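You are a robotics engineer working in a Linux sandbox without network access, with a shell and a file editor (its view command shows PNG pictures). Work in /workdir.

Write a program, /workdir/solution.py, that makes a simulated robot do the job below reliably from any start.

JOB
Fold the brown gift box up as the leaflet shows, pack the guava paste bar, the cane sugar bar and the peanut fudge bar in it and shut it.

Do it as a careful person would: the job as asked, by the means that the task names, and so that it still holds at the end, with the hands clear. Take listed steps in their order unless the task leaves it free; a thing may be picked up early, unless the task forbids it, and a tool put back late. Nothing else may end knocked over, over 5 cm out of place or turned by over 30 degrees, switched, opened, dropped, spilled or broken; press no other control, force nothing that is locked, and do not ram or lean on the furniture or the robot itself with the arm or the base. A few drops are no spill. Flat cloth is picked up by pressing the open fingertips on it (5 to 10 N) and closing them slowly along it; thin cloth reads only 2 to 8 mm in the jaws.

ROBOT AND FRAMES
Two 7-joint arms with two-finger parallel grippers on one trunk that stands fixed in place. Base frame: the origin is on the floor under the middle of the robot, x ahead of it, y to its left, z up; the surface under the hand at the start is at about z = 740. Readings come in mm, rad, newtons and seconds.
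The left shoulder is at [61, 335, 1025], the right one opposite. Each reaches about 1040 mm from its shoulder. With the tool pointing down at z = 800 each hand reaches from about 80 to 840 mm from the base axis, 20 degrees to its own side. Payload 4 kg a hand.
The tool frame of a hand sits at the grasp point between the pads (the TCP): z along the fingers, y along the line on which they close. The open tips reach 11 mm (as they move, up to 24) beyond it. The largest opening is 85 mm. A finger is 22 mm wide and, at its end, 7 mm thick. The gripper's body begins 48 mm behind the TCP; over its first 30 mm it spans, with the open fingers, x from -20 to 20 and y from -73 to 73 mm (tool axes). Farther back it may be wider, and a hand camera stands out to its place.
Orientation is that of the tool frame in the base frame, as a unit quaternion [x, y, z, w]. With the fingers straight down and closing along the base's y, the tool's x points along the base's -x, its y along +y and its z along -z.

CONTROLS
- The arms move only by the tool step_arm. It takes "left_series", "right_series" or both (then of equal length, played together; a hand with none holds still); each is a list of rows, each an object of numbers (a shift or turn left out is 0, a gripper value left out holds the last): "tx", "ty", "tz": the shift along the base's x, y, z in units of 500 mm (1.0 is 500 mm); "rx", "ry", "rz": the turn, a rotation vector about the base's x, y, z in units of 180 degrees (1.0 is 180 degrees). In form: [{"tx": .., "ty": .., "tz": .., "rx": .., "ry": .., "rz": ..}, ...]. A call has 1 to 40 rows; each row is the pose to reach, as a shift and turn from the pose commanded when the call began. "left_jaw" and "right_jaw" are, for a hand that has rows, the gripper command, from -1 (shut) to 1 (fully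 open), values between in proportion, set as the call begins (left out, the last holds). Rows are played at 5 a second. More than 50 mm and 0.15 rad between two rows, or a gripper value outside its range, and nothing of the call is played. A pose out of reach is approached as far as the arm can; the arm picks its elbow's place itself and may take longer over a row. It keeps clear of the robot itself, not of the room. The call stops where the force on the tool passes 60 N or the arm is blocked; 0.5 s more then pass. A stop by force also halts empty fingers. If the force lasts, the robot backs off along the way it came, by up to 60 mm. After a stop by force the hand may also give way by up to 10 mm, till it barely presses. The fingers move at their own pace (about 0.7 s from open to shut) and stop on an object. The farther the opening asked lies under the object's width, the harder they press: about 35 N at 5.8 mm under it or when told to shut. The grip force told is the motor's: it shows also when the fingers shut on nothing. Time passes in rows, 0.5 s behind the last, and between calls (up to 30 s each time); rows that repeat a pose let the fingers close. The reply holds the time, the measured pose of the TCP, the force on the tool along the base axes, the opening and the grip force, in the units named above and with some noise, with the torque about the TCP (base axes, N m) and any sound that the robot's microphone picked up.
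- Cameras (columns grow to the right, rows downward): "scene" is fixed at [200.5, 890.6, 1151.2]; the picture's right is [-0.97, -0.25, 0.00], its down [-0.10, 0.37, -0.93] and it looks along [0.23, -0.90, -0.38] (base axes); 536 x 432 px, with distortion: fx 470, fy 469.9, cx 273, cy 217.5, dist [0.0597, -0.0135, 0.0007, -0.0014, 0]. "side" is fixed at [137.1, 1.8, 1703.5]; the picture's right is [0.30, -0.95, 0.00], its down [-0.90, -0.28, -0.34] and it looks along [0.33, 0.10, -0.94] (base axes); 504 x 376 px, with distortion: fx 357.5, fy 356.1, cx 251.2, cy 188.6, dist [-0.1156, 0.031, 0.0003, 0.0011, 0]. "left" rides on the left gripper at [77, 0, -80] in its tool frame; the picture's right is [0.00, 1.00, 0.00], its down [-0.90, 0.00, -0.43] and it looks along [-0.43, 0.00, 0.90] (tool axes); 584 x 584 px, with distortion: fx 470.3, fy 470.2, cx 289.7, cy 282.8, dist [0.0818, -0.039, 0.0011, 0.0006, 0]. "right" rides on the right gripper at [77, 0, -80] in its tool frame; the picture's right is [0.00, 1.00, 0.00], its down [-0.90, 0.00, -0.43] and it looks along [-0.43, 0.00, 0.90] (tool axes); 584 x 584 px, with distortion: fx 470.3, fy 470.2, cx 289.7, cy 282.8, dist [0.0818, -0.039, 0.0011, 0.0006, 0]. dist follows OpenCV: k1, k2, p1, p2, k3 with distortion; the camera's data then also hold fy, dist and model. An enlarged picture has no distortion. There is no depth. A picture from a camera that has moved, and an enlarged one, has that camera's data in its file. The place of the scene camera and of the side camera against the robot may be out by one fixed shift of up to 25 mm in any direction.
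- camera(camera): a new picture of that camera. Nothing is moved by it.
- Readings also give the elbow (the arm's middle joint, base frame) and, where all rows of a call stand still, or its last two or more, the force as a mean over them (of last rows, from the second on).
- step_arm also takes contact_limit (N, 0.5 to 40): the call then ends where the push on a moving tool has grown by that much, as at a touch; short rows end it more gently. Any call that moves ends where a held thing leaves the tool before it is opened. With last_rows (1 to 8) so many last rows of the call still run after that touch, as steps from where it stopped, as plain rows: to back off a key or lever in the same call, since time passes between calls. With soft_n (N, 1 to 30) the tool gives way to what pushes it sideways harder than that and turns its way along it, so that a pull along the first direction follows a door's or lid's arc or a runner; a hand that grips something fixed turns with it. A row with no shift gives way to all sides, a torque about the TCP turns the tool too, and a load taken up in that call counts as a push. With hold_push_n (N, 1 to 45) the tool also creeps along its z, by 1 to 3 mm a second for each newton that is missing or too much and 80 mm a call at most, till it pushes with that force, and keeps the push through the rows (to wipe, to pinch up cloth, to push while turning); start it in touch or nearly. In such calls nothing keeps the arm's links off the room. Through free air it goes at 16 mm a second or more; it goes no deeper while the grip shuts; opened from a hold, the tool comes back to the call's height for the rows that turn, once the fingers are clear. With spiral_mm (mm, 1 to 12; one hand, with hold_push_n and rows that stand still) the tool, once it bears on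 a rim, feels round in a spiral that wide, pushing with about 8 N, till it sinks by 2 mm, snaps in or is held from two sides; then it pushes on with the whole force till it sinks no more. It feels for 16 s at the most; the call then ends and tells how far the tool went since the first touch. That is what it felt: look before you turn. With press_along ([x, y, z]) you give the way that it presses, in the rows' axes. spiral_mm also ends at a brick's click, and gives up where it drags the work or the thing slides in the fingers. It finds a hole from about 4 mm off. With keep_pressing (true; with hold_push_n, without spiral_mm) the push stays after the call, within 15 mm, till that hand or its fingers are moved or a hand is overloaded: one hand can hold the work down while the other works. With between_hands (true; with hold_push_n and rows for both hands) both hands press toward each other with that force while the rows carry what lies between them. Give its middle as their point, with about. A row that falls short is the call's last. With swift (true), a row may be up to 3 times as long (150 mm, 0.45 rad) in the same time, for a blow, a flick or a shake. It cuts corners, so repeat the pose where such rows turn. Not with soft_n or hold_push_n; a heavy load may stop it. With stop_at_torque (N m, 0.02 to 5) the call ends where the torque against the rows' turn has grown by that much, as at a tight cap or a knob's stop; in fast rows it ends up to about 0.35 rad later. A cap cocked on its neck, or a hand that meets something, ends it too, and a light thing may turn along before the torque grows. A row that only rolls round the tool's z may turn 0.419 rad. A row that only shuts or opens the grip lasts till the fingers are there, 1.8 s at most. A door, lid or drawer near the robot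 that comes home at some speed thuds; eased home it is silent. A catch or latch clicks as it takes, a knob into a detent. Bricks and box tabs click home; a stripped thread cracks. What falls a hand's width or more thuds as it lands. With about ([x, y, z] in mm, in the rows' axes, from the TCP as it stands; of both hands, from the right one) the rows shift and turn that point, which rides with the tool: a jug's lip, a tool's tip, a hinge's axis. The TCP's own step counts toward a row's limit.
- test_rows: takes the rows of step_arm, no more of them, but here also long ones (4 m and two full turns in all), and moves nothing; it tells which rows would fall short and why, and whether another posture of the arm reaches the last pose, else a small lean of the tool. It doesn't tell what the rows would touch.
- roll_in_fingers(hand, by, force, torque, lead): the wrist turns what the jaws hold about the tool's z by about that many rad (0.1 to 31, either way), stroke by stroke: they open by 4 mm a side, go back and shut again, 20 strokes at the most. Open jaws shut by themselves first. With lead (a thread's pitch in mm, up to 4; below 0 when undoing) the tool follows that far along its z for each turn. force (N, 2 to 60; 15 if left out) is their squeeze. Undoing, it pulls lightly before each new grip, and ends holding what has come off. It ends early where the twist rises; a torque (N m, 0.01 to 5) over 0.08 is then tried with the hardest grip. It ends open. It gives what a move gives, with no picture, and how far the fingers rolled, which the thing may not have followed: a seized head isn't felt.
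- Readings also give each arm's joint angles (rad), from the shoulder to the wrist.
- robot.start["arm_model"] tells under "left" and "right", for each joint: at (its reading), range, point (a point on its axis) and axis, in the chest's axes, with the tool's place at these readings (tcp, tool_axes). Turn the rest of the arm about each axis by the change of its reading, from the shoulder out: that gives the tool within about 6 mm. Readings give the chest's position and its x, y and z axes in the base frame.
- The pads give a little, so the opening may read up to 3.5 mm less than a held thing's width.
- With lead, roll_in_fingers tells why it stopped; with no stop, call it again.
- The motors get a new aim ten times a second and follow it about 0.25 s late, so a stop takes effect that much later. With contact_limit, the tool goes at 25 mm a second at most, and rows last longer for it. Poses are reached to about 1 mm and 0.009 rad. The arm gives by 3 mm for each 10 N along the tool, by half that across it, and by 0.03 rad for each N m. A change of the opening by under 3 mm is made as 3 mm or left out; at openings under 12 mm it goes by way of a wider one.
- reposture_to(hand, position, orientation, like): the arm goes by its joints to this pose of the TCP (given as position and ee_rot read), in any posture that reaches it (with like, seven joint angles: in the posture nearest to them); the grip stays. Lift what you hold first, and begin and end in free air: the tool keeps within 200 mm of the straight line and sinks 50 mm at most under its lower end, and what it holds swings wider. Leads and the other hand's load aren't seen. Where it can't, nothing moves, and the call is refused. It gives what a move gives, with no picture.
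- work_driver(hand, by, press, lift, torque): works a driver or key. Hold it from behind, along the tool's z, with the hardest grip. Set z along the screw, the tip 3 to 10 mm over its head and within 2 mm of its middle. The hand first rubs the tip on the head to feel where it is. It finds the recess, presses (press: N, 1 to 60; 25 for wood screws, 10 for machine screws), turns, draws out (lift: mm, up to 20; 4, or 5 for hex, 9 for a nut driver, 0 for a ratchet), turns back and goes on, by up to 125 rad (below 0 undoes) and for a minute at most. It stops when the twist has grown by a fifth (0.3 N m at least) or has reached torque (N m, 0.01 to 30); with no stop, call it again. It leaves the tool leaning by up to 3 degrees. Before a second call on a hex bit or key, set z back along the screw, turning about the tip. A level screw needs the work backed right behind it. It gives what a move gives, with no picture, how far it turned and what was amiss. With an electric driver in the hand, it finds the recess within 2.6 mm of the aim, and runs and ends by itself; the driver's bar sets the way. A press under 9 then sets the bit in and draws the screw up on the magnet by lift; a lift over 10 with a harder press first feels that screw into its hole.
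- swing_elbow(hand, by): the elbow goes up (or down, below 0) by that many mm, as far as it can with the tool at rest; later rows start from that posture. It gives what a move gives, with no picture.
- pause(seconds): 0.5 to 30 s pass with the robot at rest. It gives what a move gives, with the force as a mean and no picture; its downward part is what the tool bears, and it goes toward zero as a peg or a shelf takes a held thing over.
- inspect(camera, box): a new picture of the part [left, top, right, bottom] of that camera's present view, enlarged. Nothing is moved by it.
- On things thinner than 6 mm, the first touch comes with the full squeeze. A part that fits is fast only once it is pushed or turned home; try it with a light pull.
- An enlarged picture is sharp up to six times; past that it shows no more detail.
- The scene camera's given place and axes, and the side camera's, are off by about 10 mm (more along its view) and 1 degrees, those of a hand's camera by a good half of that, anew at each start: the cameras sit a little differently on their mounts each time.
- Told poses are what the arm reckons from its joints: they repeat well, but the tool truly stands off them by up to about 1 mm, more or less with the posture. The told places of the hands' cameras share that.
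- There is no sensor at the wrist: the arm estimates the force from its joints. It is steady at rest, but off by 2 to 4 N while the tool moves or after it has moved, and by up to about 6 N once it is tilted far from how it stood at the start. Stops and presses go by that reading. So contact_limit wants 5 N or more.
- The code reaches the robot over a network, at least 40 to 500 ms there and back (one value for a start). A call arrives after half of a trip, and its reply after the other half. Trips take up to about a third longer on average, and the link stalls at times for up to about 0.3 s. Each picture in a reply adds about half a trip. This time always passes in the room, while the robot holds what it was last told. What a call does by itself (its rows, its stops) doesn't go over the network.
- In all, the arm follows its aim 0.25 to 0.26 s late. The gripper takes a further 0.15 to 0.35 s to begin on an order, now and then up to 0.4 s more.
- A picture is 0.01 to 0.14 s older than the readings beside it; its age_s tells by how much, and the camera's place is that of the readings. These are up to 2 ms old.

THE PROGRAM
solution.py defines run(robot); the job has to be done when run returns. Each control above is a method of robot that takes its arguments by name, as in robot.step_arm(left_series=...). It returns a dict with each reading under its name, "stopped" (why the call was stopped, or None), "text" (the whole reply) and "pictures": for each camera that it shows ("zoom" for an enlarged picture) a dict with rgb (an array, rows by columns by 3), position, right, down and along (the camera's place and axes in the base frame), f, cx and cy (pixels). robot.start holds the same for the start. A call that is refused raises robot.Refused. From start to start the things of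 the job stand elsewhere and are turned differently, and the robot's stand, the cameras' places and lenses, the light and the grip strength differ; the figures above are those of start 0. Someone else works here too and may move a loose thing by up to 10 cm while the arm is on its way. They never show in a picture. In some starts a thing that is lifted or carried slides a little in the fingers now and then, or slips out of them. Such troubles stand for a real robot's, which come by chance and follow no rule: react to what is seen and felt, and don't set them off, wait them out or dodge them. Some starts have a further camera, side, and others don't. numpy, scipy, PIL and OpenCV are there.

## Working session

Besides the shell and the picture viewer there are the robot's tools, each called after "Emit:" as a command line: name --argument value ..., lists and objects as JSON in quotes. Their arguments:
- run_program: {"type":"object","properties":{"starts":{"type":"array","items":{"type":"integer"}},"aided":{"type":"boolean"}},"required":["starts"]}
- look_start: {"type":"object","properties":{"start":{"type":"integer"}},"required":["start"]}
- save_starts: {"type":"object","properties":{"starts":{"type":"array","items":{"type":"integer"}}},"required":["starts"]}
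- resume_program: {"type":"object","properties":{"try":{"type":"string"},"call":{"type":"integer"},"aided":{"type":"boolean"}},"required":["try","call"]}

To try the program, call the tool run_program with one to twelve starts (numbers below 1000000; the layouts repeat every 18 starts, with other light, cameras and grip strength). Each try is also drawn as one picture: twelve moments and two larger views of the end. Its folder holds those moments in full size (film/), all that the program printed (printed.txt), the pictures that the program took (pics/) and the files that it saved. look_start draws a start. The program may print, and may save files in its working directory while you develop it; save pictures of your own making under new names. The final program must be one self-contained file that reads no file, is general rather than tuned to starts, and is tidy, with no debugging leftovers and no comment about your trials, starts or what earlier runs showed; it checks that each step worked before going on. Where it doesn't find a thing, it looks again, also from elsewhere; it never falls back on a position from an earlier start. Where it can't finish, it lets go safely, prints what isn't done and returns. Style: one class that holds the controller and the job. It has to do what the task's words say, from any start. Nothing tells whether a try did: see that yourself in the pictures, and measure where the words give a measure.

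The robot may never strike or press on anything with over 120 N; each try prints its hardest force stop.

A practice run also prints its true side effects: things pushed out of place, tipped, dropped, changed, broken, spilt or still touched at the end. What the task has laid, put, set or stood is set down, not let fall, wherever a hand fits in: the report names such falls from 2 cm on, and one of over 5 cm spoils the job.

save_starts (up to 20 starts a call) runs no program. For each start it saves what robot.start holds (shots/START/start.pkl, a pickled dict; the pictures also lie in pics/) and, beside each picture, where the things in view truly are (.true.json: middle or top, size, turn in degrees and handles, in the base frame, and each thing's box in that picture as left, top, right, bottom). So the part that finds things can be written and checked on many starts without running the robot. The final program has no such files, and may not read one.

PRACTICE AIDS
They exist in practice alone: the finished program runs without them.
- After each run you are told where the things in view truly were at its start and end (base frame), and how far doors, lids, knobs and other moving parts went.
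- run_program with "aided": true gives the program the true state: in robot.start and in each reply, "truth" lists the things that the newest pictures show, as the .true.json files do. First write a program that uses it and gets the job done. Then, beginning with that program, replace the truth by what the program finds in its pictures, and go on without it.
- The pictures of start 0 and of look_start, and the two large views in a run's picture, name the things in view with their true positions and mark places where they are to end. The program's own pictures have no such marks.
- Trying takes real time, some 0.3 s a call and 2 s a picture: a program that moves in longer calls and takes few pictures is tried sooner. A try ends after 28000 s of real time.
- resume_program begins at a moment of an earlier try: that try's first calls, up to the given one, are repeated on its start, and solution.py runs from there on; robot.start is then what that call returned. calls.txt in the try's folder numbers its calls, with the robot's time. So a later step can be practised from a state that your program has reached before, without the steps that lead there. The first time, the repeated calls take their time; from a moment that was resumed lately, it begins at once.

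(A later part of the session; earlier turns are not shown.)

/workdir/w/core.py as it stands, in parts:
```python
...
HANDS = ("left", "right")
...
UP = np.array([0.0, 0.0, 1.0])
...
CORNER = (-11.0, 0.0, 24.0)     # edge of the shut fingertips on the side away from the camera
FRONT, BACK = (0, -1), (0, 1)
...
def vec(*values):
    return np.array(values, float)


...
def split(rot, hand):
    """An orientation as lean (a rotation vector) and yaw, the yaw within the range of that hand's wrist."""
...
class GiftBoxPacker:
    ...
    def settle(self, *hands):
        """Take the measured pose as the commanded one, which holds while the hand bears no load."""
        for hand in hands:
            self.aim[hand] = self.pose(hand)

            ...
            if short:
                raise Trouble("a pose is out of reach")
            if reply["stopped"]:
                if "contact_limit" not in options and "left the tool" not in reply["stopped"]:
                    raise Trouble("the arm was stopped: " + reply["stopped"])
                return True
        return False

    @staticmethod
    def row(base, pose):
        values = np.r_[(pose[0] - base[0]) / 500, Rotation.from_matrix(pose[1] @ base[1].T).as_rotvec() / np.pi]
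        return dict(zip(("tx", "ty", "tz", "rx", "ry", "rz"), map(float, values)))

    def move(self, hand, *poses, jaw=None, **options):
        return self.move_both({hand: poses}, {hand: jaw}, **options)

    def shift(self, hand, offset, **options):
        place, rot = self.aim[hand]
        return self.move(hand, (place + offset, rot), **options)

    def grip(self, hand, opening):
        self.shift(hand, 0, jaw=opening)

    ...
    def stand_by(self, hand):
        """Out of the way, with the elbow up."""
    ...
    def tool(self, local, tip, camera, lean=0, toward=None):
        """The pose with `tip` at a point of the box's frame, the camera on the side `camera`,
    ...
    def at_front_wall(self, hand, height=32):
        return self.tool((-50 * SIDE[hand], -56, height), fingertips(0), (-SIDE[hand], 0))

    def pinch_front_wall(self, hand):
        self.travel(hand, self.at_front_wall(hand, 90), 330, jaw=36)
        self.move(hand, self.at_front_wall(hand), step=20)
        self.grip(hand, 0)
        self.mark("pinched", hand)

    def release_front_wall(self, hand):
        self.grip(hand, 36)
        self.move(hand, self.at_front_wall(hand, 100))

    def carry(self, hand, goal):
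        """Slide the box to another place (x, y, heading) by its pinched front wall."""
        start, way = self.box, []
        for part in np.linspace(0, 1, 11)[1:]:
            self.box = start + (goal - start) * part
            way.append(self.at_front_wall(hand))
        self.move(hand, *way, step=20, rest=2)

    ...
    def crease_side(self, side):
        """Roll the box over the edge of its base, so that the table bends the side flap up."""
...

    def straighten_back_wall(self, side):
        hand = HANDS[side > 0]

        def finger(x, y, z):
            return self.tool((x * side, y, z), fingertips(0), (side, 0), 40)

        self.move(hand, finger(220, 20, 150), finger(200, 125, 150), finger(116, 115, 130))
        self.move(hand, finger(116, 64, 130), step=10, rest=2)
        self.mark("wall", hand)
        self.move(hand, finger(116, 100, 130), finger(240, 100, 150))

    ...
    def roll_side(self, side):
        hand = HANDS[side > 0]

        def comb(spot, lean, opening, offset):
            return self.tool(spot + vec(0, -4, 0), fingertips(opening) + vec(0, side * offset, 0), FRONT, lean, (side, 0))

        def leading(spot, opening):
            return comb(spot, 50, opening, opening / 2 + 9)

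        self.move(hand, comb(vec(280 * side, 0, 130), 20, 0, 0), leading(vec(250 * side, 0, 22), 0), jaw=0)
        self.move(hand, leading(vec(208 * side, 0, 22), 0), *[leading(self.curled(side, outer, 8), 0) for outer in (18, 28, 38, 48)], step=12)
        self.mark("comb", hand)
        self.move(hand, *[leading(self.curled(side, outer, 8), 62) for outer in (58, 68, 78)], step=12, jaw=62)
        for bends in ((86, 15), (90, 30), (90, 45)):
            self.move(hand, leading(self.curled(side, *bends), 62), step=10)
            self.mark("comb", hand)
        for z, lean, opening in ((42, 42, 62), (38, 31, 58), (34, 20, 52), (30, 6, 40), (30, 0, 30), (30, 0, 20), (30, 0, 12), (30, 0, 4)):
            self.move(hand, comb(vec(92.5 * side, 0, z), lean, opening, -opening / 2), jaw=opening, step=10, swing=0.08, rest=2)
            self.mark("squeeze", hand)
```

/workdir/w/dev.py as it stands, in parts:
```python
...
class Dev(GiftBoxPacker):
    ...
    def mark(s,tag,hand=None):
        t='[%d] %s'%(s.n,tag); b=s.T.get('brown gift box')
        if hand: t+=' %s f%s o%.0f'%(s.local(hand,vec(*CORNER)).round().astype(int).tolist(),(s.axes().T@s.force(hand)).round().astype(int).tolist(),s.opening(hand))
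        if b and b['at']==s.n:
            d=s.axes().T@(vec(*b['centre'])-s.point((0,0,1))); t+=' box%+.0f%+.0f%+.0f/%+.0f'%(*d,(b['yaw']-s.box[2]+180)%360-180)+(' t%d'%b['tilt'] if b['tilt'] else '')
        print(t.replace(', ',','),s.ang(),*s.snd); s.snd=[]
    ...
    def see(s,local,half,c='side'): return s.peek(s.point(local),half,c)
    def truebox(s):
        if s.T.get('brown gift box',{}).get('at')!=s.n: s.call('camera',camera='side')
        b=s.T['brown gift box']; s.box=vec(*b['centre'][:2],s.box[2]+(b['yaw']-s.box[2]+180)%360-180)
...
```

```bash
cd /workdir; cat w/dev.py; cat w/mk2.sh; cat w/f1.py; cat w/f3.py; cat w/vis.py; ls w runs
```

```text
import json
class Dev(GiftBoxPacker):
    def __init__(s,robot):
        super().__init__(robot); s.n=0; s.T={}; s.note(robot.start); s.snd=[]
    def note(s,r):
        for t in r.get('truth') or []: s.T[t['name'].replace('brown gift box ','')]=dict(t,at=s.n)
    def call(s,name,**k):
        r=super().call(name,**k); s.n+=1; s.note(r)
        ex=[l for l in r.get('text','').split('\n') if not l.startswith(('left_','right_','chest','time','left joints','right joints'))]
        s.snd+=[l[:60] for l in ex if 'sound' in l.lower() or 'click' in l.lower() or 'heard' in l.lower()]
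        if 'out of reach' in r.get('text',''): print('REACH',s.n,ex,[r[h+'_joint angles'] for h in HANDS])
        with open('log.jsonl','a') as f: f.write(json.dumps(dict(n=s.n,name=name,k=k,r={a:b for a,b in r.items() if a not in('pictures','text')},extra=ex))+'\n')
        return r
    shown={}
    def ang(s):
        out=[]
        for n,v in sorted(s.T.items()):
            if 'now' in v and abs(v['now']-s.shown.get(n,0))>=1:
                s.shown[n]=v['now']; out.append('%s=%.0f'%(''.join(w[0] for w in n.split()) if n!='lid' else n,v['now'])+('' if v['at']==s.n else '?'))
        return ' '.join(out)
    watch=None
    def mark(s,tag,hand=None):
        t='[%d] %s'%(s.n,tag); b=s.T.get('brown gift box')
        if hand: t+=' %s f%s o%.0f'%(s.local(hand,vec(*CORNER)).round().astype(int).tolist(),(s.axes().T@s.force(hand)).round().astype(int).tolist(),s.opening(hand))
        if b and b['at']==s.n:
            d=s.axes().T@(vec(*b['centre'])-s.point((0,0,1))); t+=' box%+.0f%+.0f%+.0f/%+.0f'%(*d,(b['yaw']-s.box[2]+180)%360-180)+(' t%d'%b['tilt'] if b['tilt'] else '')
        print(t.replace(', ',','),s.ang(),*s.snd); s.snd=[]
    def peek(s,P,half,c='side'):
        k=s.robot.start['pictures'].get(c) or s.call('camera',camera=c)['pictures'][c]
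        d=np.asarray(P,float)-k['position']; z=d@k['along']
        u=k['cx']+k['f']*(d@k['right'])/z; v=k['cy']+k['f']*(d@k['down'])/z; w=k['f']*half/z
        H,W=k['rgb'].shape[:2]
        return s.call('inspect',camera=c,box=[int(q) for q in (max(0,u-w),max(0,v-w),min(W,u+w),min(H,v+w))])
    def see(s,local,half,c='side'): return s.peek(s.point(local),half,c)
    def truebox(s):
        if s.T.get('brown gift box',{}).get('at')!=s.n: s.call('camera',camera='side')
        b=s.T['brown gift box']; s.box=vec(*b['centre'][:2],s.box[2]+(b['yaw']-s.box[2]+180)%360-180)
    def bar(s,name):
        s.call('camera',camera='side'); b=s.T[name]; return vec(*b['centre'][:2],b['yaw'])
    def shove(s,hand,name,to):
        x,y,a=s.bar(name); yaw=SIDE[hand]*((SIDE[hand]*a-90)%180+90)
        s.travel(hand,(vec(x,y,TABLE_Z+26),pointing_down(yaw)),90,jaw=70); s.grip(hand,38); print(name,s.opening(hand),s.state[hand+'_gripper_force'])
        s.move(hand,(vec(x,y,TABLE_Z+55),pointing_down(yaw)),(vec(*to,TABLE_Z+55),pointing_down(90*SIDE[hand])),step=30); s.touch_down(hand,35); s.grip(hand,70); s.let_go(hand)
#!/bin/bash
cd /workdir; cat w/core.py w/dev.py "$@" > solution.py; python3 -m py_compile solution.py
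def run(robot):
    s=Dev(robot)
    try:
        for h in HANDS: s.stand_by(h); print(s.state['time'],s.state[h+'_joint angles'])
        s.shove('right','peanut fudge bar',(620,-470)); s.stand_by('right')
        s.shove('left','cane sugar bar',(540,490)); s.stand_by('left')
        s.call('camera',camera='side'); s.truebox(); print(s.box)
        a=s.box[2]
        s.drag('right',(-88,0),[vec(340,80,a),vec(340,80,-180),vec(415,80,-180)],80); s.mark('dragged'); s.truebox(); print(s.box)
        s.see((0,-100,0),50)
        s.raise_front_wall(); s.truebox(); s.see((0,175,60),50)
        s.raise_back_wall(); s.stand_by('left'); s.stand_by('right'); s.call('camera',camera='side'); s.mark('walls'); s.truebox()
        s.drag('right',(157,0),[vec(480,0,-90)],130); s.mark('dragged'); s.truebox()
    except Trouble as e: print('TROUBLE',s.n,e)
def run(robot):
    s=Dev(robot)
    try:
        s.box=vec(480,0,-90); s.truebox(); s.see((140,0,30),70)
        s.move('left',s.at_front_wall('left',90),s.at_front_wall('left'),step=20); s.grip('left',0); s.truebox(); s.see((140,0,30),70)
        s.fold_ears(1); s.release_front_wall('left'); s.stand_by('left'); s.pinch_front_wall('right'); s.see((-140,0,30),70)
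        s.fold_ears(-1); s.straighten_back_wall(-1); s.stand_by('left'); s.see((140,0,30),70); s.crease_side(1); s.release_front_wall('right'); s.stand_by('right'); s.truebox(); print(s.box)
        s.pinch_front_wall('left'); s.see((-140,0,30),70); s.crease_side(-1); s.truebox(); print(s.box); s.see((130,0,30),30)
        s.roll_side(1); s.see((90,0,30),100); s.mark('rolled')
        s.release_front_wall('left'); s.move('left',s.at_front_wall('left',200)); s.see((-130,0,30),30); s.roll_side(-1)
        for h in HANDS: s.grip(h,42); s.shift(h,UP*80); s.stand_by(h)
        s.see((0,0,30),130); s.mark('free')
    except Trouble as e: print('TROUBLE',s.n,e)
import numpy as np, cv2, json
def load(f):
    d=json.load(open(f[:-4]+'.json')); d={k:(np.array(v) if isinstance(v,list) else v) for k,v in d.items()}
    d['rgb']=cv2.imread(f)[:,:,::-1].copy(); return d
def project(c,P):
    d=np.asarray(P,float)-c['position']; z=d@c['along']
    x=d@c['right']/z; y=d@c['down']/z
    if 'dist' in c:
        k1,k2,p1,p2,k3=c['dist']; r=x*x+y*y; g=1+r*(k1+r*(k2+r*k3))
        x,y=x*g+2*p1*x*y+p2*(r+2*x*x),y*g+p1*(r+2*y*y)+2*p2*x*y
    return np.stack([c['cx']+c['f']*x,c['cy']+c.get('fy',c['f'])*y],-1)
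def rectify(c,o,ex,ey,xr,yr,res):
    X,Y=np.meshgrid(np.arange(xr[0],xr[1],res),np.arange(yr[1],yr[0],-res))
    P=np.asarray(o)+X[...,None]*np.asarray(ex)+Y[...,None]*np.asarray(ey)
    uv=project(c,P).astype(np.float32)
    return cv2.remap(c['rgb'],uv[...,0],uv[...,1],cv2.INTER_CUBIC)
def grid(im,xr,yr,res,step=10):
    im=im.copy(); ov=im.copy()
    for x in range(int(np.ceil(xr[0]/step))*step,int(xr[1]),step):
        u=int(round((x-xr[0])/res)); cv2.line(ov,(u,0),(u,im.shape[0]),(255,255,255),1)
        if x%(2*step)==0: cv2.putText(im,str(x),(u+2,12),0,0.4,(255,255,0),1)
    for y in range(int(np.ceil(yr[0]/step))*step,int(yr[1]),step):
        v=int(round((yr[1]-y)/res)); cv2.line(ov,(0,v),(im.shape[1],v),(255,255,255),1)
        if y%(2*step)==0: cv2.putText(im,str(y),(2,v-2),0,0.4,(255,255,0),1)
    return cv2.addWeighted(im,0.75,ov,0.25,0)
runs:
002_start8
003_start8
004_start8
005_start8
006_start8
007_start8
008_start8
009_start8
010_start8
011_start8
012_start8
013_start8
014_start8
015_start8
016_start8
017_start12
018_start12
019_start12
020_start12
021_start12
022_start12
023_start12
024_start12
025_start12
026_start12
027_start12
028_start12
029_start12

w:
a.png
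b.png
base.py
c.png
core.py
dev.py
e1.py
e10.py
e2.py
e3.py
e4.py
e5.py
e6.py
e7.py
e8.py
e9.py
f1.py
f2.py
f3.py
kin.py
log.py
mk.sh
mk2.sh
mont.py
t.py
t2.py
vis.py
```

View /workdir/runs/029_start12/film.png

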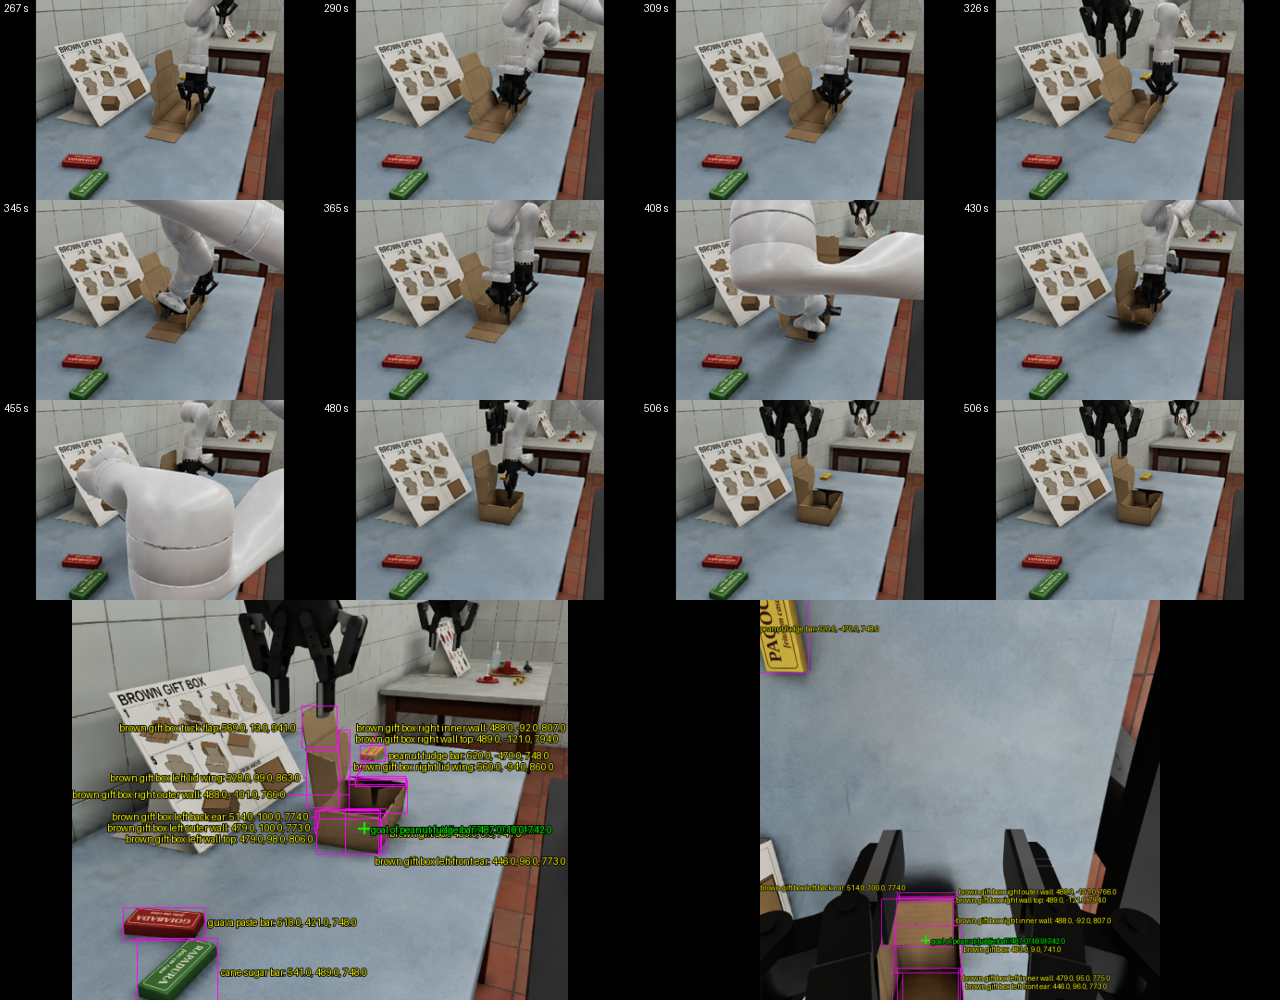

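```bash
cd /workdir; cat runs/029_start12/printed.txt; cat w/log.py; cat w/mont.py; ls runs/029_start12 runs/029_start12/pics
```

```text
[10] ear [56,35,25] f[2,2,4] o0 box-0-1+0/+0 bw=68 fw=90 lfe=-1 rbe=143 rfe=-7 tf=-2?
[11] released [156,20,29] f[-2,0,-1] o0 box+0+0+0/+0 rbe=85 rfe=-2
[14] ear [56,-29,34] f[1,3,-1] o0 box+0+0+0/+0 rfe=152
[15] released [157,-20,29] f[-2,-1,-1] o0 box+0+0+0/+0 rfe=91
[23] pinched [39,-56,32] f[0,0,0] o2 box+0+0+0/+0 
[29] ear [-56,36,24] f[1,3,1] o0 box+0+0+0/+0 lbe=144 lfe=-6
[30] released [-156,20,29] f[2,-1,1] o0 box+0+0+0/+0 lbe=86 lfe=-2
[33] ear [-56,-29,34] f[0,1,-1] o0 box+0+0+0/+0 lfe=152
[34] released [-156,-20,29] f[1,1,0] o0 box+0+0+0/+0 lfe=90
[36] wall [-107,65,137] f[1,1,0] o0 box+0+0+0/+0 bw=81 llw=15 lid=12
[43] rolled [93,-56,64] f[-2,1,1] o2 box+46-0+81/+0 t60 rbe=84 rfe=90 riw=1 row=58 rwt=2
[44] level [39,-56,34] f[0,0,4] o2 box+1-0+0/+0 row=29
[482.  -1. -90.]
[52] pinched [-39,-57,32] f[0,0,1] o2 box-0-1+0/+0 bw=80
[56] rolled [-93,-56,64] f[3,2,0] o2 box-46+0+80/+0 t60 lfe=89 liw=1 low=59 lwt=2
[57] level [-39,-56,33] f[0,0,4] o2 box-1+0+0/+0 lbe=85 low=29 lid=11
[482.   0. -90.]
[62] comb [169,6,84] f[-1,-1,-1] o0 box+0+0+0/+0 riw=3 row=49 rwt=3
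[64] comb [108,6,82] f[1,-1,-1] o62 box+0+0+0/+0 rbe=89 riw=5 row=87 rwt=6
[65] comb [87,7,77] f[1,-1,0] o62 box+0+0+0/+0 rbe=90 riw=13 row=90 rwt=15
[66] comb [77,7,70] f[1,-1,2] o62 box-1+0+0/+0 riw=14 rwt=29
[67] squeeze [65,7,59] f[0,0,1] o62 box-1+0+0/+0 rbe=93 riw=13 rwt=55
[68] squeeze [64,8,49] f[0,1,0] o58 box-1+0+0/+0 rbe=95 rwt=75
[69] squeeze [66,8,40] f[0,0,1] o53 box-1+0+0/+0 riw=37 rwt=71
[70] squeeze [72,7,31] f[-1,-1,1] o41 box-1+0+0/+0 bw=81 rbe=92 riw=64 row=89 rwt=69
[71] squeeze [77,6,30] f[-1,0,0] o30 box+0+0+0/+0 rbe=89 riw=77
[72] squeeze [82,7,30] f[-1,1,-1] o19 box-1+0+0/+0 rbe=90 riw=93 rwt=68
[73] squeeze [86,6,30] f[1,2,0] o11 box-1+0+0/+0 riw=105
[74] squeeze [88,7,30] f[-4,0,0] o6 box+0+0+0/+0 riw=112
[76] rolled box+0+0+0/+0 
[84] comb [-171,6,85] f[2,2,0] o0 box+0+0+0/+0 bw=83? fw=86 liw=3 low=49 lwt=3 riw=113
[86] comb [-109,7,83] f[1,-1,-1] o62 box+1-0+1/+0 lbe=89 llw=85 low=87 lwt=4 riw=114 rwt=66
[87] comb [-90,7,78] f[1,0,0] o62 box+2-0+0/+0 lbe=90 liw=11 llw=129 low=90 lwt=13
[88] comb [-78,7,71] f[3,-1,2] o63 box+1-0+0/+0 liw=14 llw=149 lwt=27
[89] squeeze [-67,7,59] f[2,0,0] o62 box+1-0+0/+0 lfe=90 llw=147 lwt=53
[90] squeeze [-66,7,50] f[2,1,1] o59 box+1-0+0/+0 llw=80 lwt=72 riw=115 rwt=65
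[91] squeeze [-68,7,41] f[1,1,2] o52 box+1-0+0/+0 liw=24 llw=82 lwt=84
[92] squeeze [-73,7,31] f[1,0,1] o40 box+0+0+0/+0 liw=44 llw=121 lwt=89
[93] squeeze [-78,7,30] f[1,0,0] o30 box+1-0+0/+0 liw=56 llw=129 lwt=90
[94] squeeze [-83,7,31] f[3,0,1] o20 box+0+0+0/+0 liw=70 llw=119
[95] squeeze [-86,6,31] f[4,0,1] o14 box-1+0+1/+0 lfe=89 liw=80 llw=116 low=89 lwt=89
[96] squeeze [-90,6,30] f[4,0,1] o6 box-1+0+0/+0 liw=107 llw=110 lwt=73
[106] free box-9+1+0/+3 liw=102 llw=79 lwt=78 lid=-2? rbe=85? riw=70 row=52 rwt=38
import json,sys,numpy as np,glob
sys.path.insert(0,'/workdir/w')
from core import *
d0=sorted(glob.glob('/workdir/runs/%s*'%sys.argv[1]))[0]; a,b=int(sys.argv[2]),int(sys.argv[3]); hs=sys.argv[4] if len(sys.argv)>4 else 'lr'
for l in open(d0+'/log.jsonl'):
    d=json.loads(l); r=d['r']
    if not a<=d['n']<=b: continue
    t='%d %s'%(d['n'],d['name'][:4])
    if 'left_position' in r:
        t+=' t%.0f'%r['time']
        for h in HANDS:
            if h[0] in hs:
                s=split(Rotation.from_quat(r[h+'_ee_rot']).as_matrix(),h)
                t+=' %s%s y%.0f l%.0f f%s o%.0f'%(h[0].upper(),np.round(r[h+'_position'],1).tolist(),np.degrees(s[3]),np.degrees(np.linalg.norm(s[:3])),np.round(r[h+'_wrist_force']).astype(int).tolist(),r[h+'_opening'])
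                if 'j' in hs: t+=' j%s'%np.round(r[h+'_joint angles'],2).tolist()
    bx=[x for x in r.get('truth',[]) if x['name']=='brown gift box']
    if bx: t+=' box%s %g'%([int(v) for v in bx[0]['centre']],bx[0]['yaw'])
    print(t.replace(', ',','),*[e[:110] for e in d['extra'] if 'x' in hs])
import sys, cv2, numpy as np
def mont(files, cols, size, out, labels=None):
    ims=[]
    for i,f in enumerate(files):
        im=cv2.imread(f) if isinstance(f,str) else f
        if im is None: im=np.zeros((size[1],size[0],3),np.uint8)
        s=min(size[0]/im.shape[1],size[1]/im.shape[0])
        im=cv2.resize(im,None,fx=s,fy=s,interpolation=cv2.INTER_AREA if s<1 else cv2.INTER_CUBIC)
        c=np.zeros((size[1],size[0],3),np.uint8); c[:im.shape[0],:im.shape[1]]=im[:size[1],:size[0]]
        cv2.putText(c,str(labels[i] if labels else i),(4,16),0,0.55,(0,255,255),2)
        ims.append(c)
    while len(ims)%cols: ims.append(np.zeros_like(ims[0]))
    cv2.imwrite(out,np.vstack([np.hstack(ims[i:i+cols]) for i in range(0,len(ims),cols)]))
if __name__=='__main__':
    fs=sys.argv[5:]
    mont(fs,int(sys.argv[2]),(int(sys.argv[3]),int(sys.argv[4])),sys.argv[1],[f.split('/')[-1][:-4] for f in fs])
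runs/029_start12:
calls.txt
film
film.png
log.jsonl
pics
printed.txt
solution.py

runs/029_start12/pics:
132_side.json
132_side.png
133_zoom.json
133_zoom.png
136_side.json
136_side.png
137_zoom.json
137_zoom.png
158_side.json
158_side.png
159_zoom.json
159_zoom.png
176_side.json
176_side.png
177_zoom.json
177_zoom.png
190_side.json
190_side.png
191_zoom.json
191_zoom.png
196_side.json
196_side.png
197_zoom.json
197_zoom.png
214_side.json
214_side.png
215_zoom.json
215_zoom.png
219_side.json
219_side.png
220_zoom.json
220_zoom.png
247_side.json
247_side.png
248_zoom.json
248_zoom.png
```

```bash
cd /workdir; python3 - <<'E'
import json
keys={}
for l in open('runs/029_start12/log.jsonl'):
    d=json.loads(l)
    for k in d['r']: keys[k]=keys.get(k,0)+1
    if 88<=d['n']<=100: print(d['n'],d['name'],d['extra'])
print(keys)
for l in open('runs/029_start12/log.jsonl'):
    d=json.loads(l)
    if d['n']==106 or d['n']==105:
        for t in d['r'].get('truth',[]): print(t)
E
tail -20 runs/029_start12/calls.txt; cat shots/12/pics/000_side.true.json | head -c 1500
```

```text
88 step_arm []
89 step_arm []
90 step_arm []
91 step_arm []
92 step_arm []
93 step_arm []
94 step_arm []
95 step_arm []
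96 step_arm []
97 step_arm []
98 step_arm []
99 step_arm []
100 reposture_to []
{'stopped': 106, 'taken': 9, 'truth': 106, '8.18 times; it has an f, cx and cy of its own': 3, 'time': 88, 'left_position': 88, 'left_ee_rot': 88, 'left_wrist_force': 88, 'left_moment': 88, 'left_opening': 88, 'left_gripper_force': 88, 'left_joint angles': 88, 'left_elbow': 88, 'right_position': 88, 'right_ee_rot': 88, 'right_wrist_force': 88, 'right_moment': 88, 'right_opening': 88, 'right_gripper_force': 88, 'right_joint angles': 88, 'right_elbow': 88, "left joints allow a turn about the tool's z of": 43, 'chest position': 88, 'chest axes': 88, 'left_mean force': 33, 'right_mean force': 33, "right joints allow a turn about the tool's z of": 34, '8.70 times; it has an f, cx and cy of its own': 2, '14.18 times; it has an f, cx and cy of its own': 2, '5.78 times; it has an f, cx and cy of its own': 1, '4.54 times; it has an f, cx and cy of its own': 1}
{'name': 'brown gift box', 'centre': [483.0, 9.0, 741.0], 'size': [181.0, 112.0, 2.0], 'yaw': -87.0, 'tilt': 0, 'foot_top_z': [740.0, 742.0]}
{'name': 'guava paste bar', 'centre': [618.0, 421.0, 748.0], 'size': [95.0, 40.0, 17.0], 'yaw': 15.0, 'tilt': 0, 'foot_top_z': [740.0, 757.0]}
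{'name': 'brown gift box inside', 'top': [487.0, 10.0, 742.0], 'size': [142.0, 86.0], 'yaw': -87.0}
{'name': 'cane sugar bar', 'centre': [541.0, 489.0, 748.0], 'size': [95.0, 40.0, 17.0], 'yaw': 90.0, 'tilt': 0, 'foot_top_z': [740.0, 757.0]}
{'name': 'peanut fudge bar', 'centre': [620.0, -470.0, 748.0], 'size': [95.0, 40.0, 17.0], 'yaw': -90.0, 'tilt': 0, 'foot_top_z': [740.0, 757.0]}
{'name': 'brown gift box left lid wing', 'centre': [528.0, 99.0, 863.0], 'handles': [[506.0, 102.0, 878.0]], 'moves': 'turns', 'axis': [0.15, 0.01, 0.99], 'pivot': [551.0, 95.0, 858.0], 'now': 79.2, 'shut_open': [90.0, 0.0]}
{'name': 'brown gift box right lid wing', 'centre': [560.0, -94.0, 860.0], 'handles': [[563.0, -117.0, 871.0]], 'moves': 'turns', 'axis': [-0.15, -0.01, -0.99], 'pivot': [559.0, -70.0, 858.0], 'now': 0.1, 'shut_open': [90.0, 0.0]}
{'name': 'brown gift box right wall top', 'centre': [489.0, -121.0, 794.0], 'moves': 'turns', 'axis': [-1.0, -0.05, 0.0], 'pivot': [489.0, -121.0, 791.0], 'now': 37.8, 'shut_open': [90.0, 0.0]}
{'name': 'brown gift box left wall top', 'centre': [479.0, 98.0, 806.0], 'moves': 'turns', 'axis': [1.0, 0.05, 0.0], 'pivot': [479.0, 101.0, 805.0], 'now': 77.6, 'shut_open': [90.0, 0.0]}
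{'name': 'brown gift box right inner wall', 'centre': [488.0, -92.0, 807.0], 'handles': [[487.0, -69.0, 816.0]], 'moves': 'turns', 'axis': [-1.0, -0.05, 0.0], 'pivot': [489.0, -121.0, 796.0], 'now': 69.9, 'shut_open': [90.0, 0.0]}
{'name': 'brown gift box left outer wall', 'centre': [479.0, 100.0, 773.0], 'moves': 'turns', 'axis': [1.0, 0.05, 0.0], 'pivot': [479.0, 100.0, 741.0], 'now': 89.6, 'shut_open': [90.0, 0.0]}
{'name': 'brown gift box left front ear', 'centre': [446.0, 96.0, 773.0], 'handles': [[465.0, 97.0, 770.0]], 'moves': 'turns', 'axis': [0.06, 0.0, -1.0], 'pivot': [421.0, 95.0, 773.0], 'now': 89.5, 'shut_open': [90.0, 0.0]}
{'name': 'brown gift box left inner wall', 'centre': [479.0, 95.0, 775.0], 'handles': [[479.0, 95.0, 751.0]], 'moves': 'turns', 'axis': [1.0, 0.05, 0.0], 'pivot': [479.0, 96.0, 806.0], 'now': 101.6, 'shut_open': [90.0, 0.0]}
{'name': 'brown gift box right outer wall', 'centre': [488.0, -101.0, 766.0], 'moves': 'turns', 'axis': [-1.0, -0.05, 0.0], 'pivot': [488.0, -81.0, 741.0], 'now': 51.5, 'shut_open': [90.0, 0.0]}
{'name': 'brown gift box left back ear', 'centre': [514.0, 100.0, 774.0], 'handles': [[495.0, 99.0, 773.0]], 'moves': 'turns', 'axis': [0.12, 0.01, 0.99], 'pivot': [539.0, 101.0, 773.0], 'now': 89.5, 'shut_open': [90.0, 0.0]}
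{'name': 'brown gift box tuck flap', 'centre': [569.0, 13.0, 941.0], 'handles': [[574.0, 14.0, 962.0]], 'moves': 'turns', 'axis': [0.05, -1.0, 0.0], 'pivot': [564.0, 13.0, 913.0], 'now': -2.5, 'shut_open': [90.0, 0.0]}
{'name': 'brown gift box', 'centre': [483.0, 9.0, 741.0], 'size': [181.0, 112.0, 2.0], 'yaw': -87.0, 'tilt': 0, 'foot_top_z': [740.0, 742.0]}
{'name': 'guava paste bar', 'centre': [618.0, 421.0, 748.0], 'size': [95.0, 40.0, 17.0], 'yaw': 15.0, 'tilt': 0, 'foot_top_z': [740.0, 757.0]}
{'name': 'brown gift box inside', 'top': [487.0, 10.0, 742.0], 'size': [142.0, 86.0], 'yaw': -87.0}
{'name': 'cane sugar bar', 'centre': [541.0, 489.0, 748.0], 'size': [95.0, 40.0, 17.0], 'yaw': 90.0, 'tilt': 0, 'foot_top_z': [740.0, 757.0]}
{'name': 'peanut fudge bar', 'centre': [620.0, -470.0, 748.0], 'size': [95.0, 40.0, 17.0], 'yaw': -90.0, 'tilt': 0, 'foot_top_z': [740.0, 757.0]}
{'name': 'brown gift box left lid wing', 'centre': [528.0, 99.0, 863.0], 'handles': [[506.0, 102.0, 878.0]], 'moves': 'turns', 'axis': [0.15, 0.01, 0.99], 'pivot': [551.0, 95.0, 858.0], 'now': 79.2, 'shut_open': [90.0, 0.0]}
{'name': 'brown gift box right lid wing', 'centre': [560.0, -94.0, 860.0], 'handles': [[563.0, -117.0, 871.0]], 'moves': 'turns', 'axis': [-0.15, -0.01, -0.99], 'pivot': [559.0, -70.0, 858.0], 'now': 0.1, 'shut_open': [90.0, 0.0]}
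{'name': 'brown gift box right wall top', 'centre': [489.0, -121.0, 794.0], 'moves': 'turns', 'axis': [-1.0, -0.05, 0.0], 'pivot': [489.0, -121.0, 791.0], 'now': 37.8, 'shut_open': [90.0, 0.0]}
{'name': 'brown gift box left wall top', 'centre': [479.0, 98.0, 806.0], 'moves': 'turns', 'axis': [1.0, 0.05, 0.0], 'pivot': [479.0, 101.0, 805.0], 'now': 77.6, 'shut_open': [90.0, 0.0]}
{'name': 'brown gift box right inner wall', 'centre': [488.0, -92.0, 807.0], 'handles': [[487.0, -69.0, 816.0]], 'moves': 'turns', 'axis': [-1.0, -0.05, 0.0], 'pivot': [489.0, -121.0, 796.0], 'now': 69.9, 'shut_open': [90.0, 0.0]}
{'name': 'brown gift box left outer wall', 'centre': [479.0, 100.0, 773.0], 'moves': 'turns', 'axis': [1.0, 0.05, 0.0], 'pivot': [479.0, 100.0, 741.0], 'now': 89.6, 'shut_open': [90.0, 0.0]}
{'name': 'brown gift box left front ear', 'centre': [446.0, 96.0, 773.0], 'handles': [[465.0, 97.0, 770.0]], 'moves': 'turns', 'axis': [0.06, 0.0, -1.0], 'pivot': [421.0, 95.0, 773.0], 'now': 89.5, 'shut_open': [90.0, 0.0]}
{'name': 'brown gift box left inner wall', 'centre': [479.0, 95.0, 775.0], 'handles': [[479.0, 95.0, 751.0]], 'moves': 'turns', 'axis': [1.0, 0.05, 0.0], 'pivot': [479.0, 96.0, 806.0], 'now': 101.6, 'shut_open': [90.0, 0.0]}
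{'name': 'brown gift box right outer wall', 'centre': [488.0, -101.0, 766.0], 'moves': 'turns', 'axis': [-1.0, -0.05, 0.0], 'pivot': [488.0, -81.0, 741.0], 'now': 51.5, 'shut_open': [90.0, 0.0]}
{'name': 'brown gift box left back ear', 'centre': [514.0, 100.0, 774.0], 'handles': [[495.0, 99.0, 773.0]], 'moves': 'turns', 'axis': [0.12, 0.01, 0.99], 'pivot': [539.0, 101.0, 773.0], 'now': 89.5, 'shut_open': [90.0, 0.0]}
{'name': 'brown gift box tuck flap', 'centre': [569.0, 13.0, 941.0], 'handles': [[574.0, 14.0, 962.0]], 'moves': 'turns', 'axis': [0.05, -1.0, 0.0], 'pivot': [564.0, 13.0, 913.0], 'now': -2.5, 'shut_open': [90.0, 0.0]}
184 463.7 s step_arm
185 464.6 s step_arm
186 466.1 s step_arm
187 467.7 s step_arm
188 469.2 s step_arm
189 471.0 s step_arm
190 472.3 s step_arm
191 473.5 s step_arm
192 474.6 s step_arm
193 475.8 s step_arm
194 477.1 s step_arm
195 478.2 s step_arm
196 479.7 s step_arm
197 490.4 s reposture_to
198 492.3 s step_arm
199 493.3 s step_arm
200 494.8 s step_arm
201 506.0 s reposture_to
202 506.0 s camera
203 506.1 s inspect
{"time_s": 0.0, "things": [{"name": "brown gift box", "centre": [348.0, 34.0, 741.0], "size": [181.0, 112.0, 2.0], "yaw": -86.0, "tilt": 0, "foot_top_z": [740.0, 742.0], "box": [212, 215, 280, 272]}, {"name": "guava paste bar", "centre": [618.0, 421.0, 748.0], "size": [95.0, 40.0, 17.0], "yaw": 15.0, "tilt": 0, "foot_top_z": [740.0, 757.0], "box": [176, 105, 195, 134]}, {"name": "brown gift box inside", "top": [352.0, 35.0, 742.0], "size": [142.0, 86.0], "yaw": -86.0}, {"name": "cane sugar bar", "centre": [454.0, 324.0, 748.0], "size": [95.0, 40.0, 17.0], "yaw": 163.0, "tilt": 0, "foot_top_z": [740.0, 757.0], "box": [169, 157, 198, 186]}, {"name": "peanut fudge bar", "centre": [565.0, -152.0, 748.0], "size": [95.0, 40.0, 17.0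], "yaw": 93.0, "tilt": 0, "foot_top_z": [740.0, 757.0]}, {"name": "brown gift box right back ear", "centre": [443.0, -72.0, 741.0], "handles": [[441.0, -91.0, 741.0]], "moves": "turns", "axis": [-1.0, -0.08, 0.0], "pivot": [443.0, -47.0, 741.0], "now": 0.0, "shut_open": [90.0, 0.0], "box": [279, 227, 300, 243]}, {"name": "brown gift box back wall", "centre": [436.0, 41.0, 741.0], "moves": "turns", "axis": [0.08, -1.0, 0.0], "pivot": [404.0, 39.0, 741.0], "now": -0.0, "shut_open": [90.0, 0.0], "box": [228, 198, 283, 238]}, {"name": "brown gift box right lid wing", "centre": [532.0, -58.0, 741.0], "handles": [[545.0, -81.0, 741.0]], "moves": "turns", "axis": [-1.0, -0.08, 0.0], "pivot": [528.0, -34.0, 741.0], "now": 0.0, "shut_open": [90.0, 0.0]}, {"name":
```

```bash
cd /workdir; grep -l -i -E "sound|click|thud|heard" runs/*/log.jsonl runs/*/printed.txt; python3 - <<'E'
import json,glob,collections
c=collections.Counter()
for f in glob.glob('runs/*/log.jsonl'):
    for l in open(f):
        d=json.loads(l)
        for e in d.get('extra',[]): c[e[:70]]+=1
for k,v in c.most_common(40): print(v,k)
E
python3 w/mont.py w/a.png 3 420 420 runs/029_start12/pics/{215_zoom,220_zoom,248_zoom}.png
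```

```text
59 taken
15 8.18 times; it has an f, cx and cy of its own
7 stopped in row 7 (right hand): the force on the tool changed by as muc
7 5.78 times; it has an f, cx and cy of its own
7 stopped in row 7 (left hand): the force on the tool changed by as much
6 5.69 times; it has an f, cx and cy of its own
6 14.18 times; it has an f, cx and cy of its own
6 stopped in row 8 (right hand): the force on the tool changed by as muc
5 stopped in row 8 (left hand): the force on the tool changed by as much
5 stopped in row 9 (left hand): the force on the tool changed by as much
4 8.70 times; it has an f, cx and cy of its own
3 stopped in row 1 (left hand): the held thing left the tool; the comman
3 10.84 times; it has an f, cx and cy of its own
2 stopped in row 6 (right hand): the force on the tool changed by as muc
2 5.79 times; it has an f, cx and cy of its own
2 stopped in row 3 (left hand): the force on the tool changed by as much
2 stopped in row 10 (right hand): the force on the tool changed by as mu
2 12.02 times; it has an f, cx and cy of its own
1 8.28 times; it has an f, cx and cy of its own
1 stopped in row 11 (right hand): the force on the tool changed by as mu
1 4.54 times; it has an f, cx and cy of its own
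1 stopped in row 3 (right hand): the held thing left the tool; the comma
1 11.55 times; it has an f, cx and cy of its own
1 5.77 times; it has an f, cx and cy of its own
1 stopped in row 5 (right hand): the held thing left the tool; the comma
1 stopped in row 17 (right hand): the force on the tool changed by as mu
1 stopped in row 17 (left hand): the force on the tool changed by as muc
1 11.49 times; it has an f, cx and cy of its own
1 left hand out of reach, approached as far as the arm can: row 9 (row 9
1 stopped in row 18 (right hand): the force on the tool changed by as mu
1 stopped in row 18 (left hand): the force on the tool changed by as muc
1 stopped in row 1 (right hand): the held thing left the tool; the comma
1 stopped in row 9 (right hand): the force on the tool changed by as muc
```

View /workdir/w/a.png

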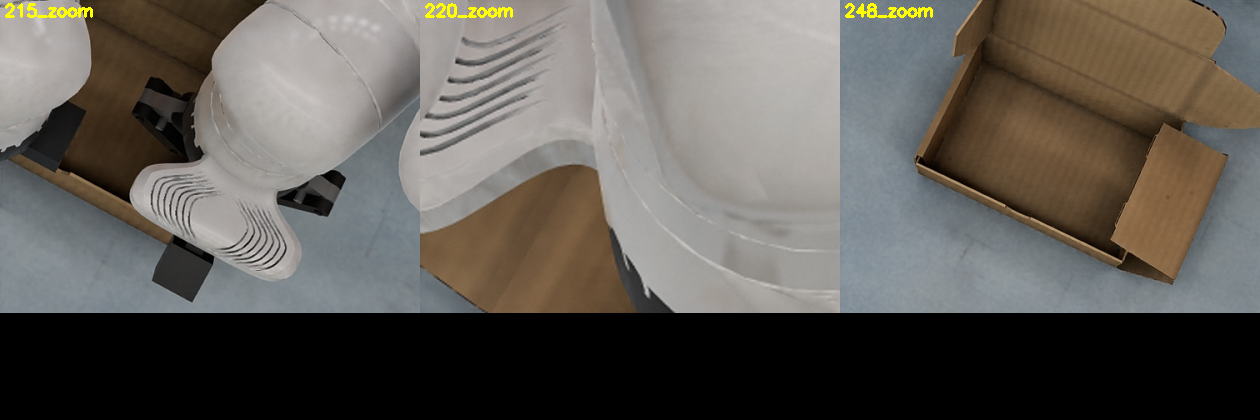

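```bash
cd /workdir; python3 - <<'E'
s=open('w/core.py').read()
a=s.index("    def straighten_back_wall(self, side):"); b=s.index("    @staticmethod\n    def curled")
s=s[:a]+'''    def straighten_back_wall(self):
        """Folding the ears opens the back wall: turn it to the left hand and push it upright."""
        def finger(x, y, z):
            return self.tool((x, y, z), CORNER, BACK, 42)

        home = self.box
        self.shift("left", UP * 150)
        self.move("left", self.tool((-260, 150, 200), CORNER, (-1, 1), 20))
        self.carry("right", home + (0, 0, 45))
        self.move("left", finger(-240, 118, 130), finger(-240, 118, 50), finger(-25, 118, 50))
        self.mark("behind", "left")
        self.move("left", finger(-25, 52, 50), step=10, rest=3)
        self.mark("wall", "left")
        self.move("left", finger(-25, 100, 50), finger(-260, 100, 130))
        self.mark("wall", "left")
        self.stand_by("left")
        self.carry("right", home)

'''+s[b:]
a=s.index("        for z, lean, opening in ((42, 42, 62)")
s=s[:a]+'''        for z, lean, opening in ((42, 42, 62), (38, 31, 58), (34, 20, 52), (32, 6, 40), (32, 0, 30), (32, 0, 20), (32, 0, 12), (32, 0, 5), (26, 0, 5)):
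            self.move(hand, comb(vec(92.5 * side, 0, z), lean, opening, -opening / 2), jaw=opening, step=10, swing=0.08, rest=2)
            self.mark("squeeze", hand)
'''
s=s.replace("spot + vec(0, -4, 0)","spot + vec(0, -8, 0)")
open('w/core.py','w').write(s)
d=open('w/dev.py').read()
d=d.replace("s.snd+=[l[:60] for l in ex if","s.snd+=[l[:90] for l in r.get('text','').split('\\n') if")
open('w/dev.py','w').write(d)
E
cat > w/f4.py <<'E'
def run(robot):
    s=Dev(robot)
    try:
        s.box=vec(480,0,-90); s.truebox(); s.aim['right']=s.at_front_wall('right'); s.settle('right')
        s.shift('left',UP*100); s.carry('right',vec(430,0,-90)); s.see((0,56,30),30)
        s.straighten_back_wall(); s.see((140,0,30),70); s.crease_side(1); s.release_front_wall('right'); s.stand_by('right'); s.truebox(); print(s.box)
        s.pinch_front_wall('left'); s.see((-140,0,30),70); s.crease_side(-1); s.truebox(); print(s.box); s.see((130,0,30),30)
        s.roll_side(1); s.see((90,0,30),100); s.mark('rolled')
        s.release_front_wall('left'); s.move('left',s.at_front_wall('left',200)); s.see((-130,0,30),30); s.roll_side(-1)
        for h in HANDS: s.grip(h,42); s.mark('open'); s.shift(h,UP*80); s.stand_by(h)
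        s.see((0,0,30),130); s.mark('free')
    except Trouble as e: print('TROUBLE',s.n,e)
E
w/mk2.sh w/f4.py; sed -n 125,134p runs/029_start12/calls.txt; python3 w/log.py 029 31 37
```

```text
125 334.5 s step_arm
126 345.1 s pause
127 347.8 s step_arm
128 349.7 s step_arm
129 354.0 s step_arm
130 364.6 s pause
131 367.1 s step_arm
132 369.5 s step_arm
133 371.6 s step_arm
134 373.0 s step_arm
31 step t350 L[399.7,147.7,774.8] y270 l40 f[1,-2,0] o0 R[424.9,-50.2,796.2] y-270 l0 f[-1,0,0] o2 box[481,0,741] -90
32 step t354 L[452.3,70.8,795.1] y270 l10 f[2,0,0] o0 R[424.6,-50.4,796.1] y-270 l0 f[-1,1,0] o2 box[481,0,741] -90
33 paus t365 L[452.4,70.7,795.2] y270 l10 f[1,0,-1] o0 R[424.7,-50.4,796.2] y-270 l0 f[-1,1,0] o2 box[481,0,741] -90
34 step t367 L[461.2,179.7,780.3] y270 l40 f[1,-1,0] o0 R[424.8,-50.4,796.2] y-270 l0 f[-1,1,-1] o2 box[481,0,741] -90
35 step t370 L[601.7,138.0,893.5] y270 l40 f[5,6,9] o0 R[422.6,-54.0,795.9] y-271 l0 f[-3,-3,0] o3 box[481,-7,741] -93
36 step t372 L[545.9,130.7,888.3] y270 l40 f[1,-1,0] o0 R[424.8,-50.3,796.0] y-270 l0 f[-1,0,0] o2 box[481,0,741] -90
37 step t373 L[580.6,255.7,908.1] y270 l40 f[0,-3,0] o0 R[424.7,-50.3,796.1] y-270 l0 f[0,1,-1] o2 box[481,0,741] -90
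```

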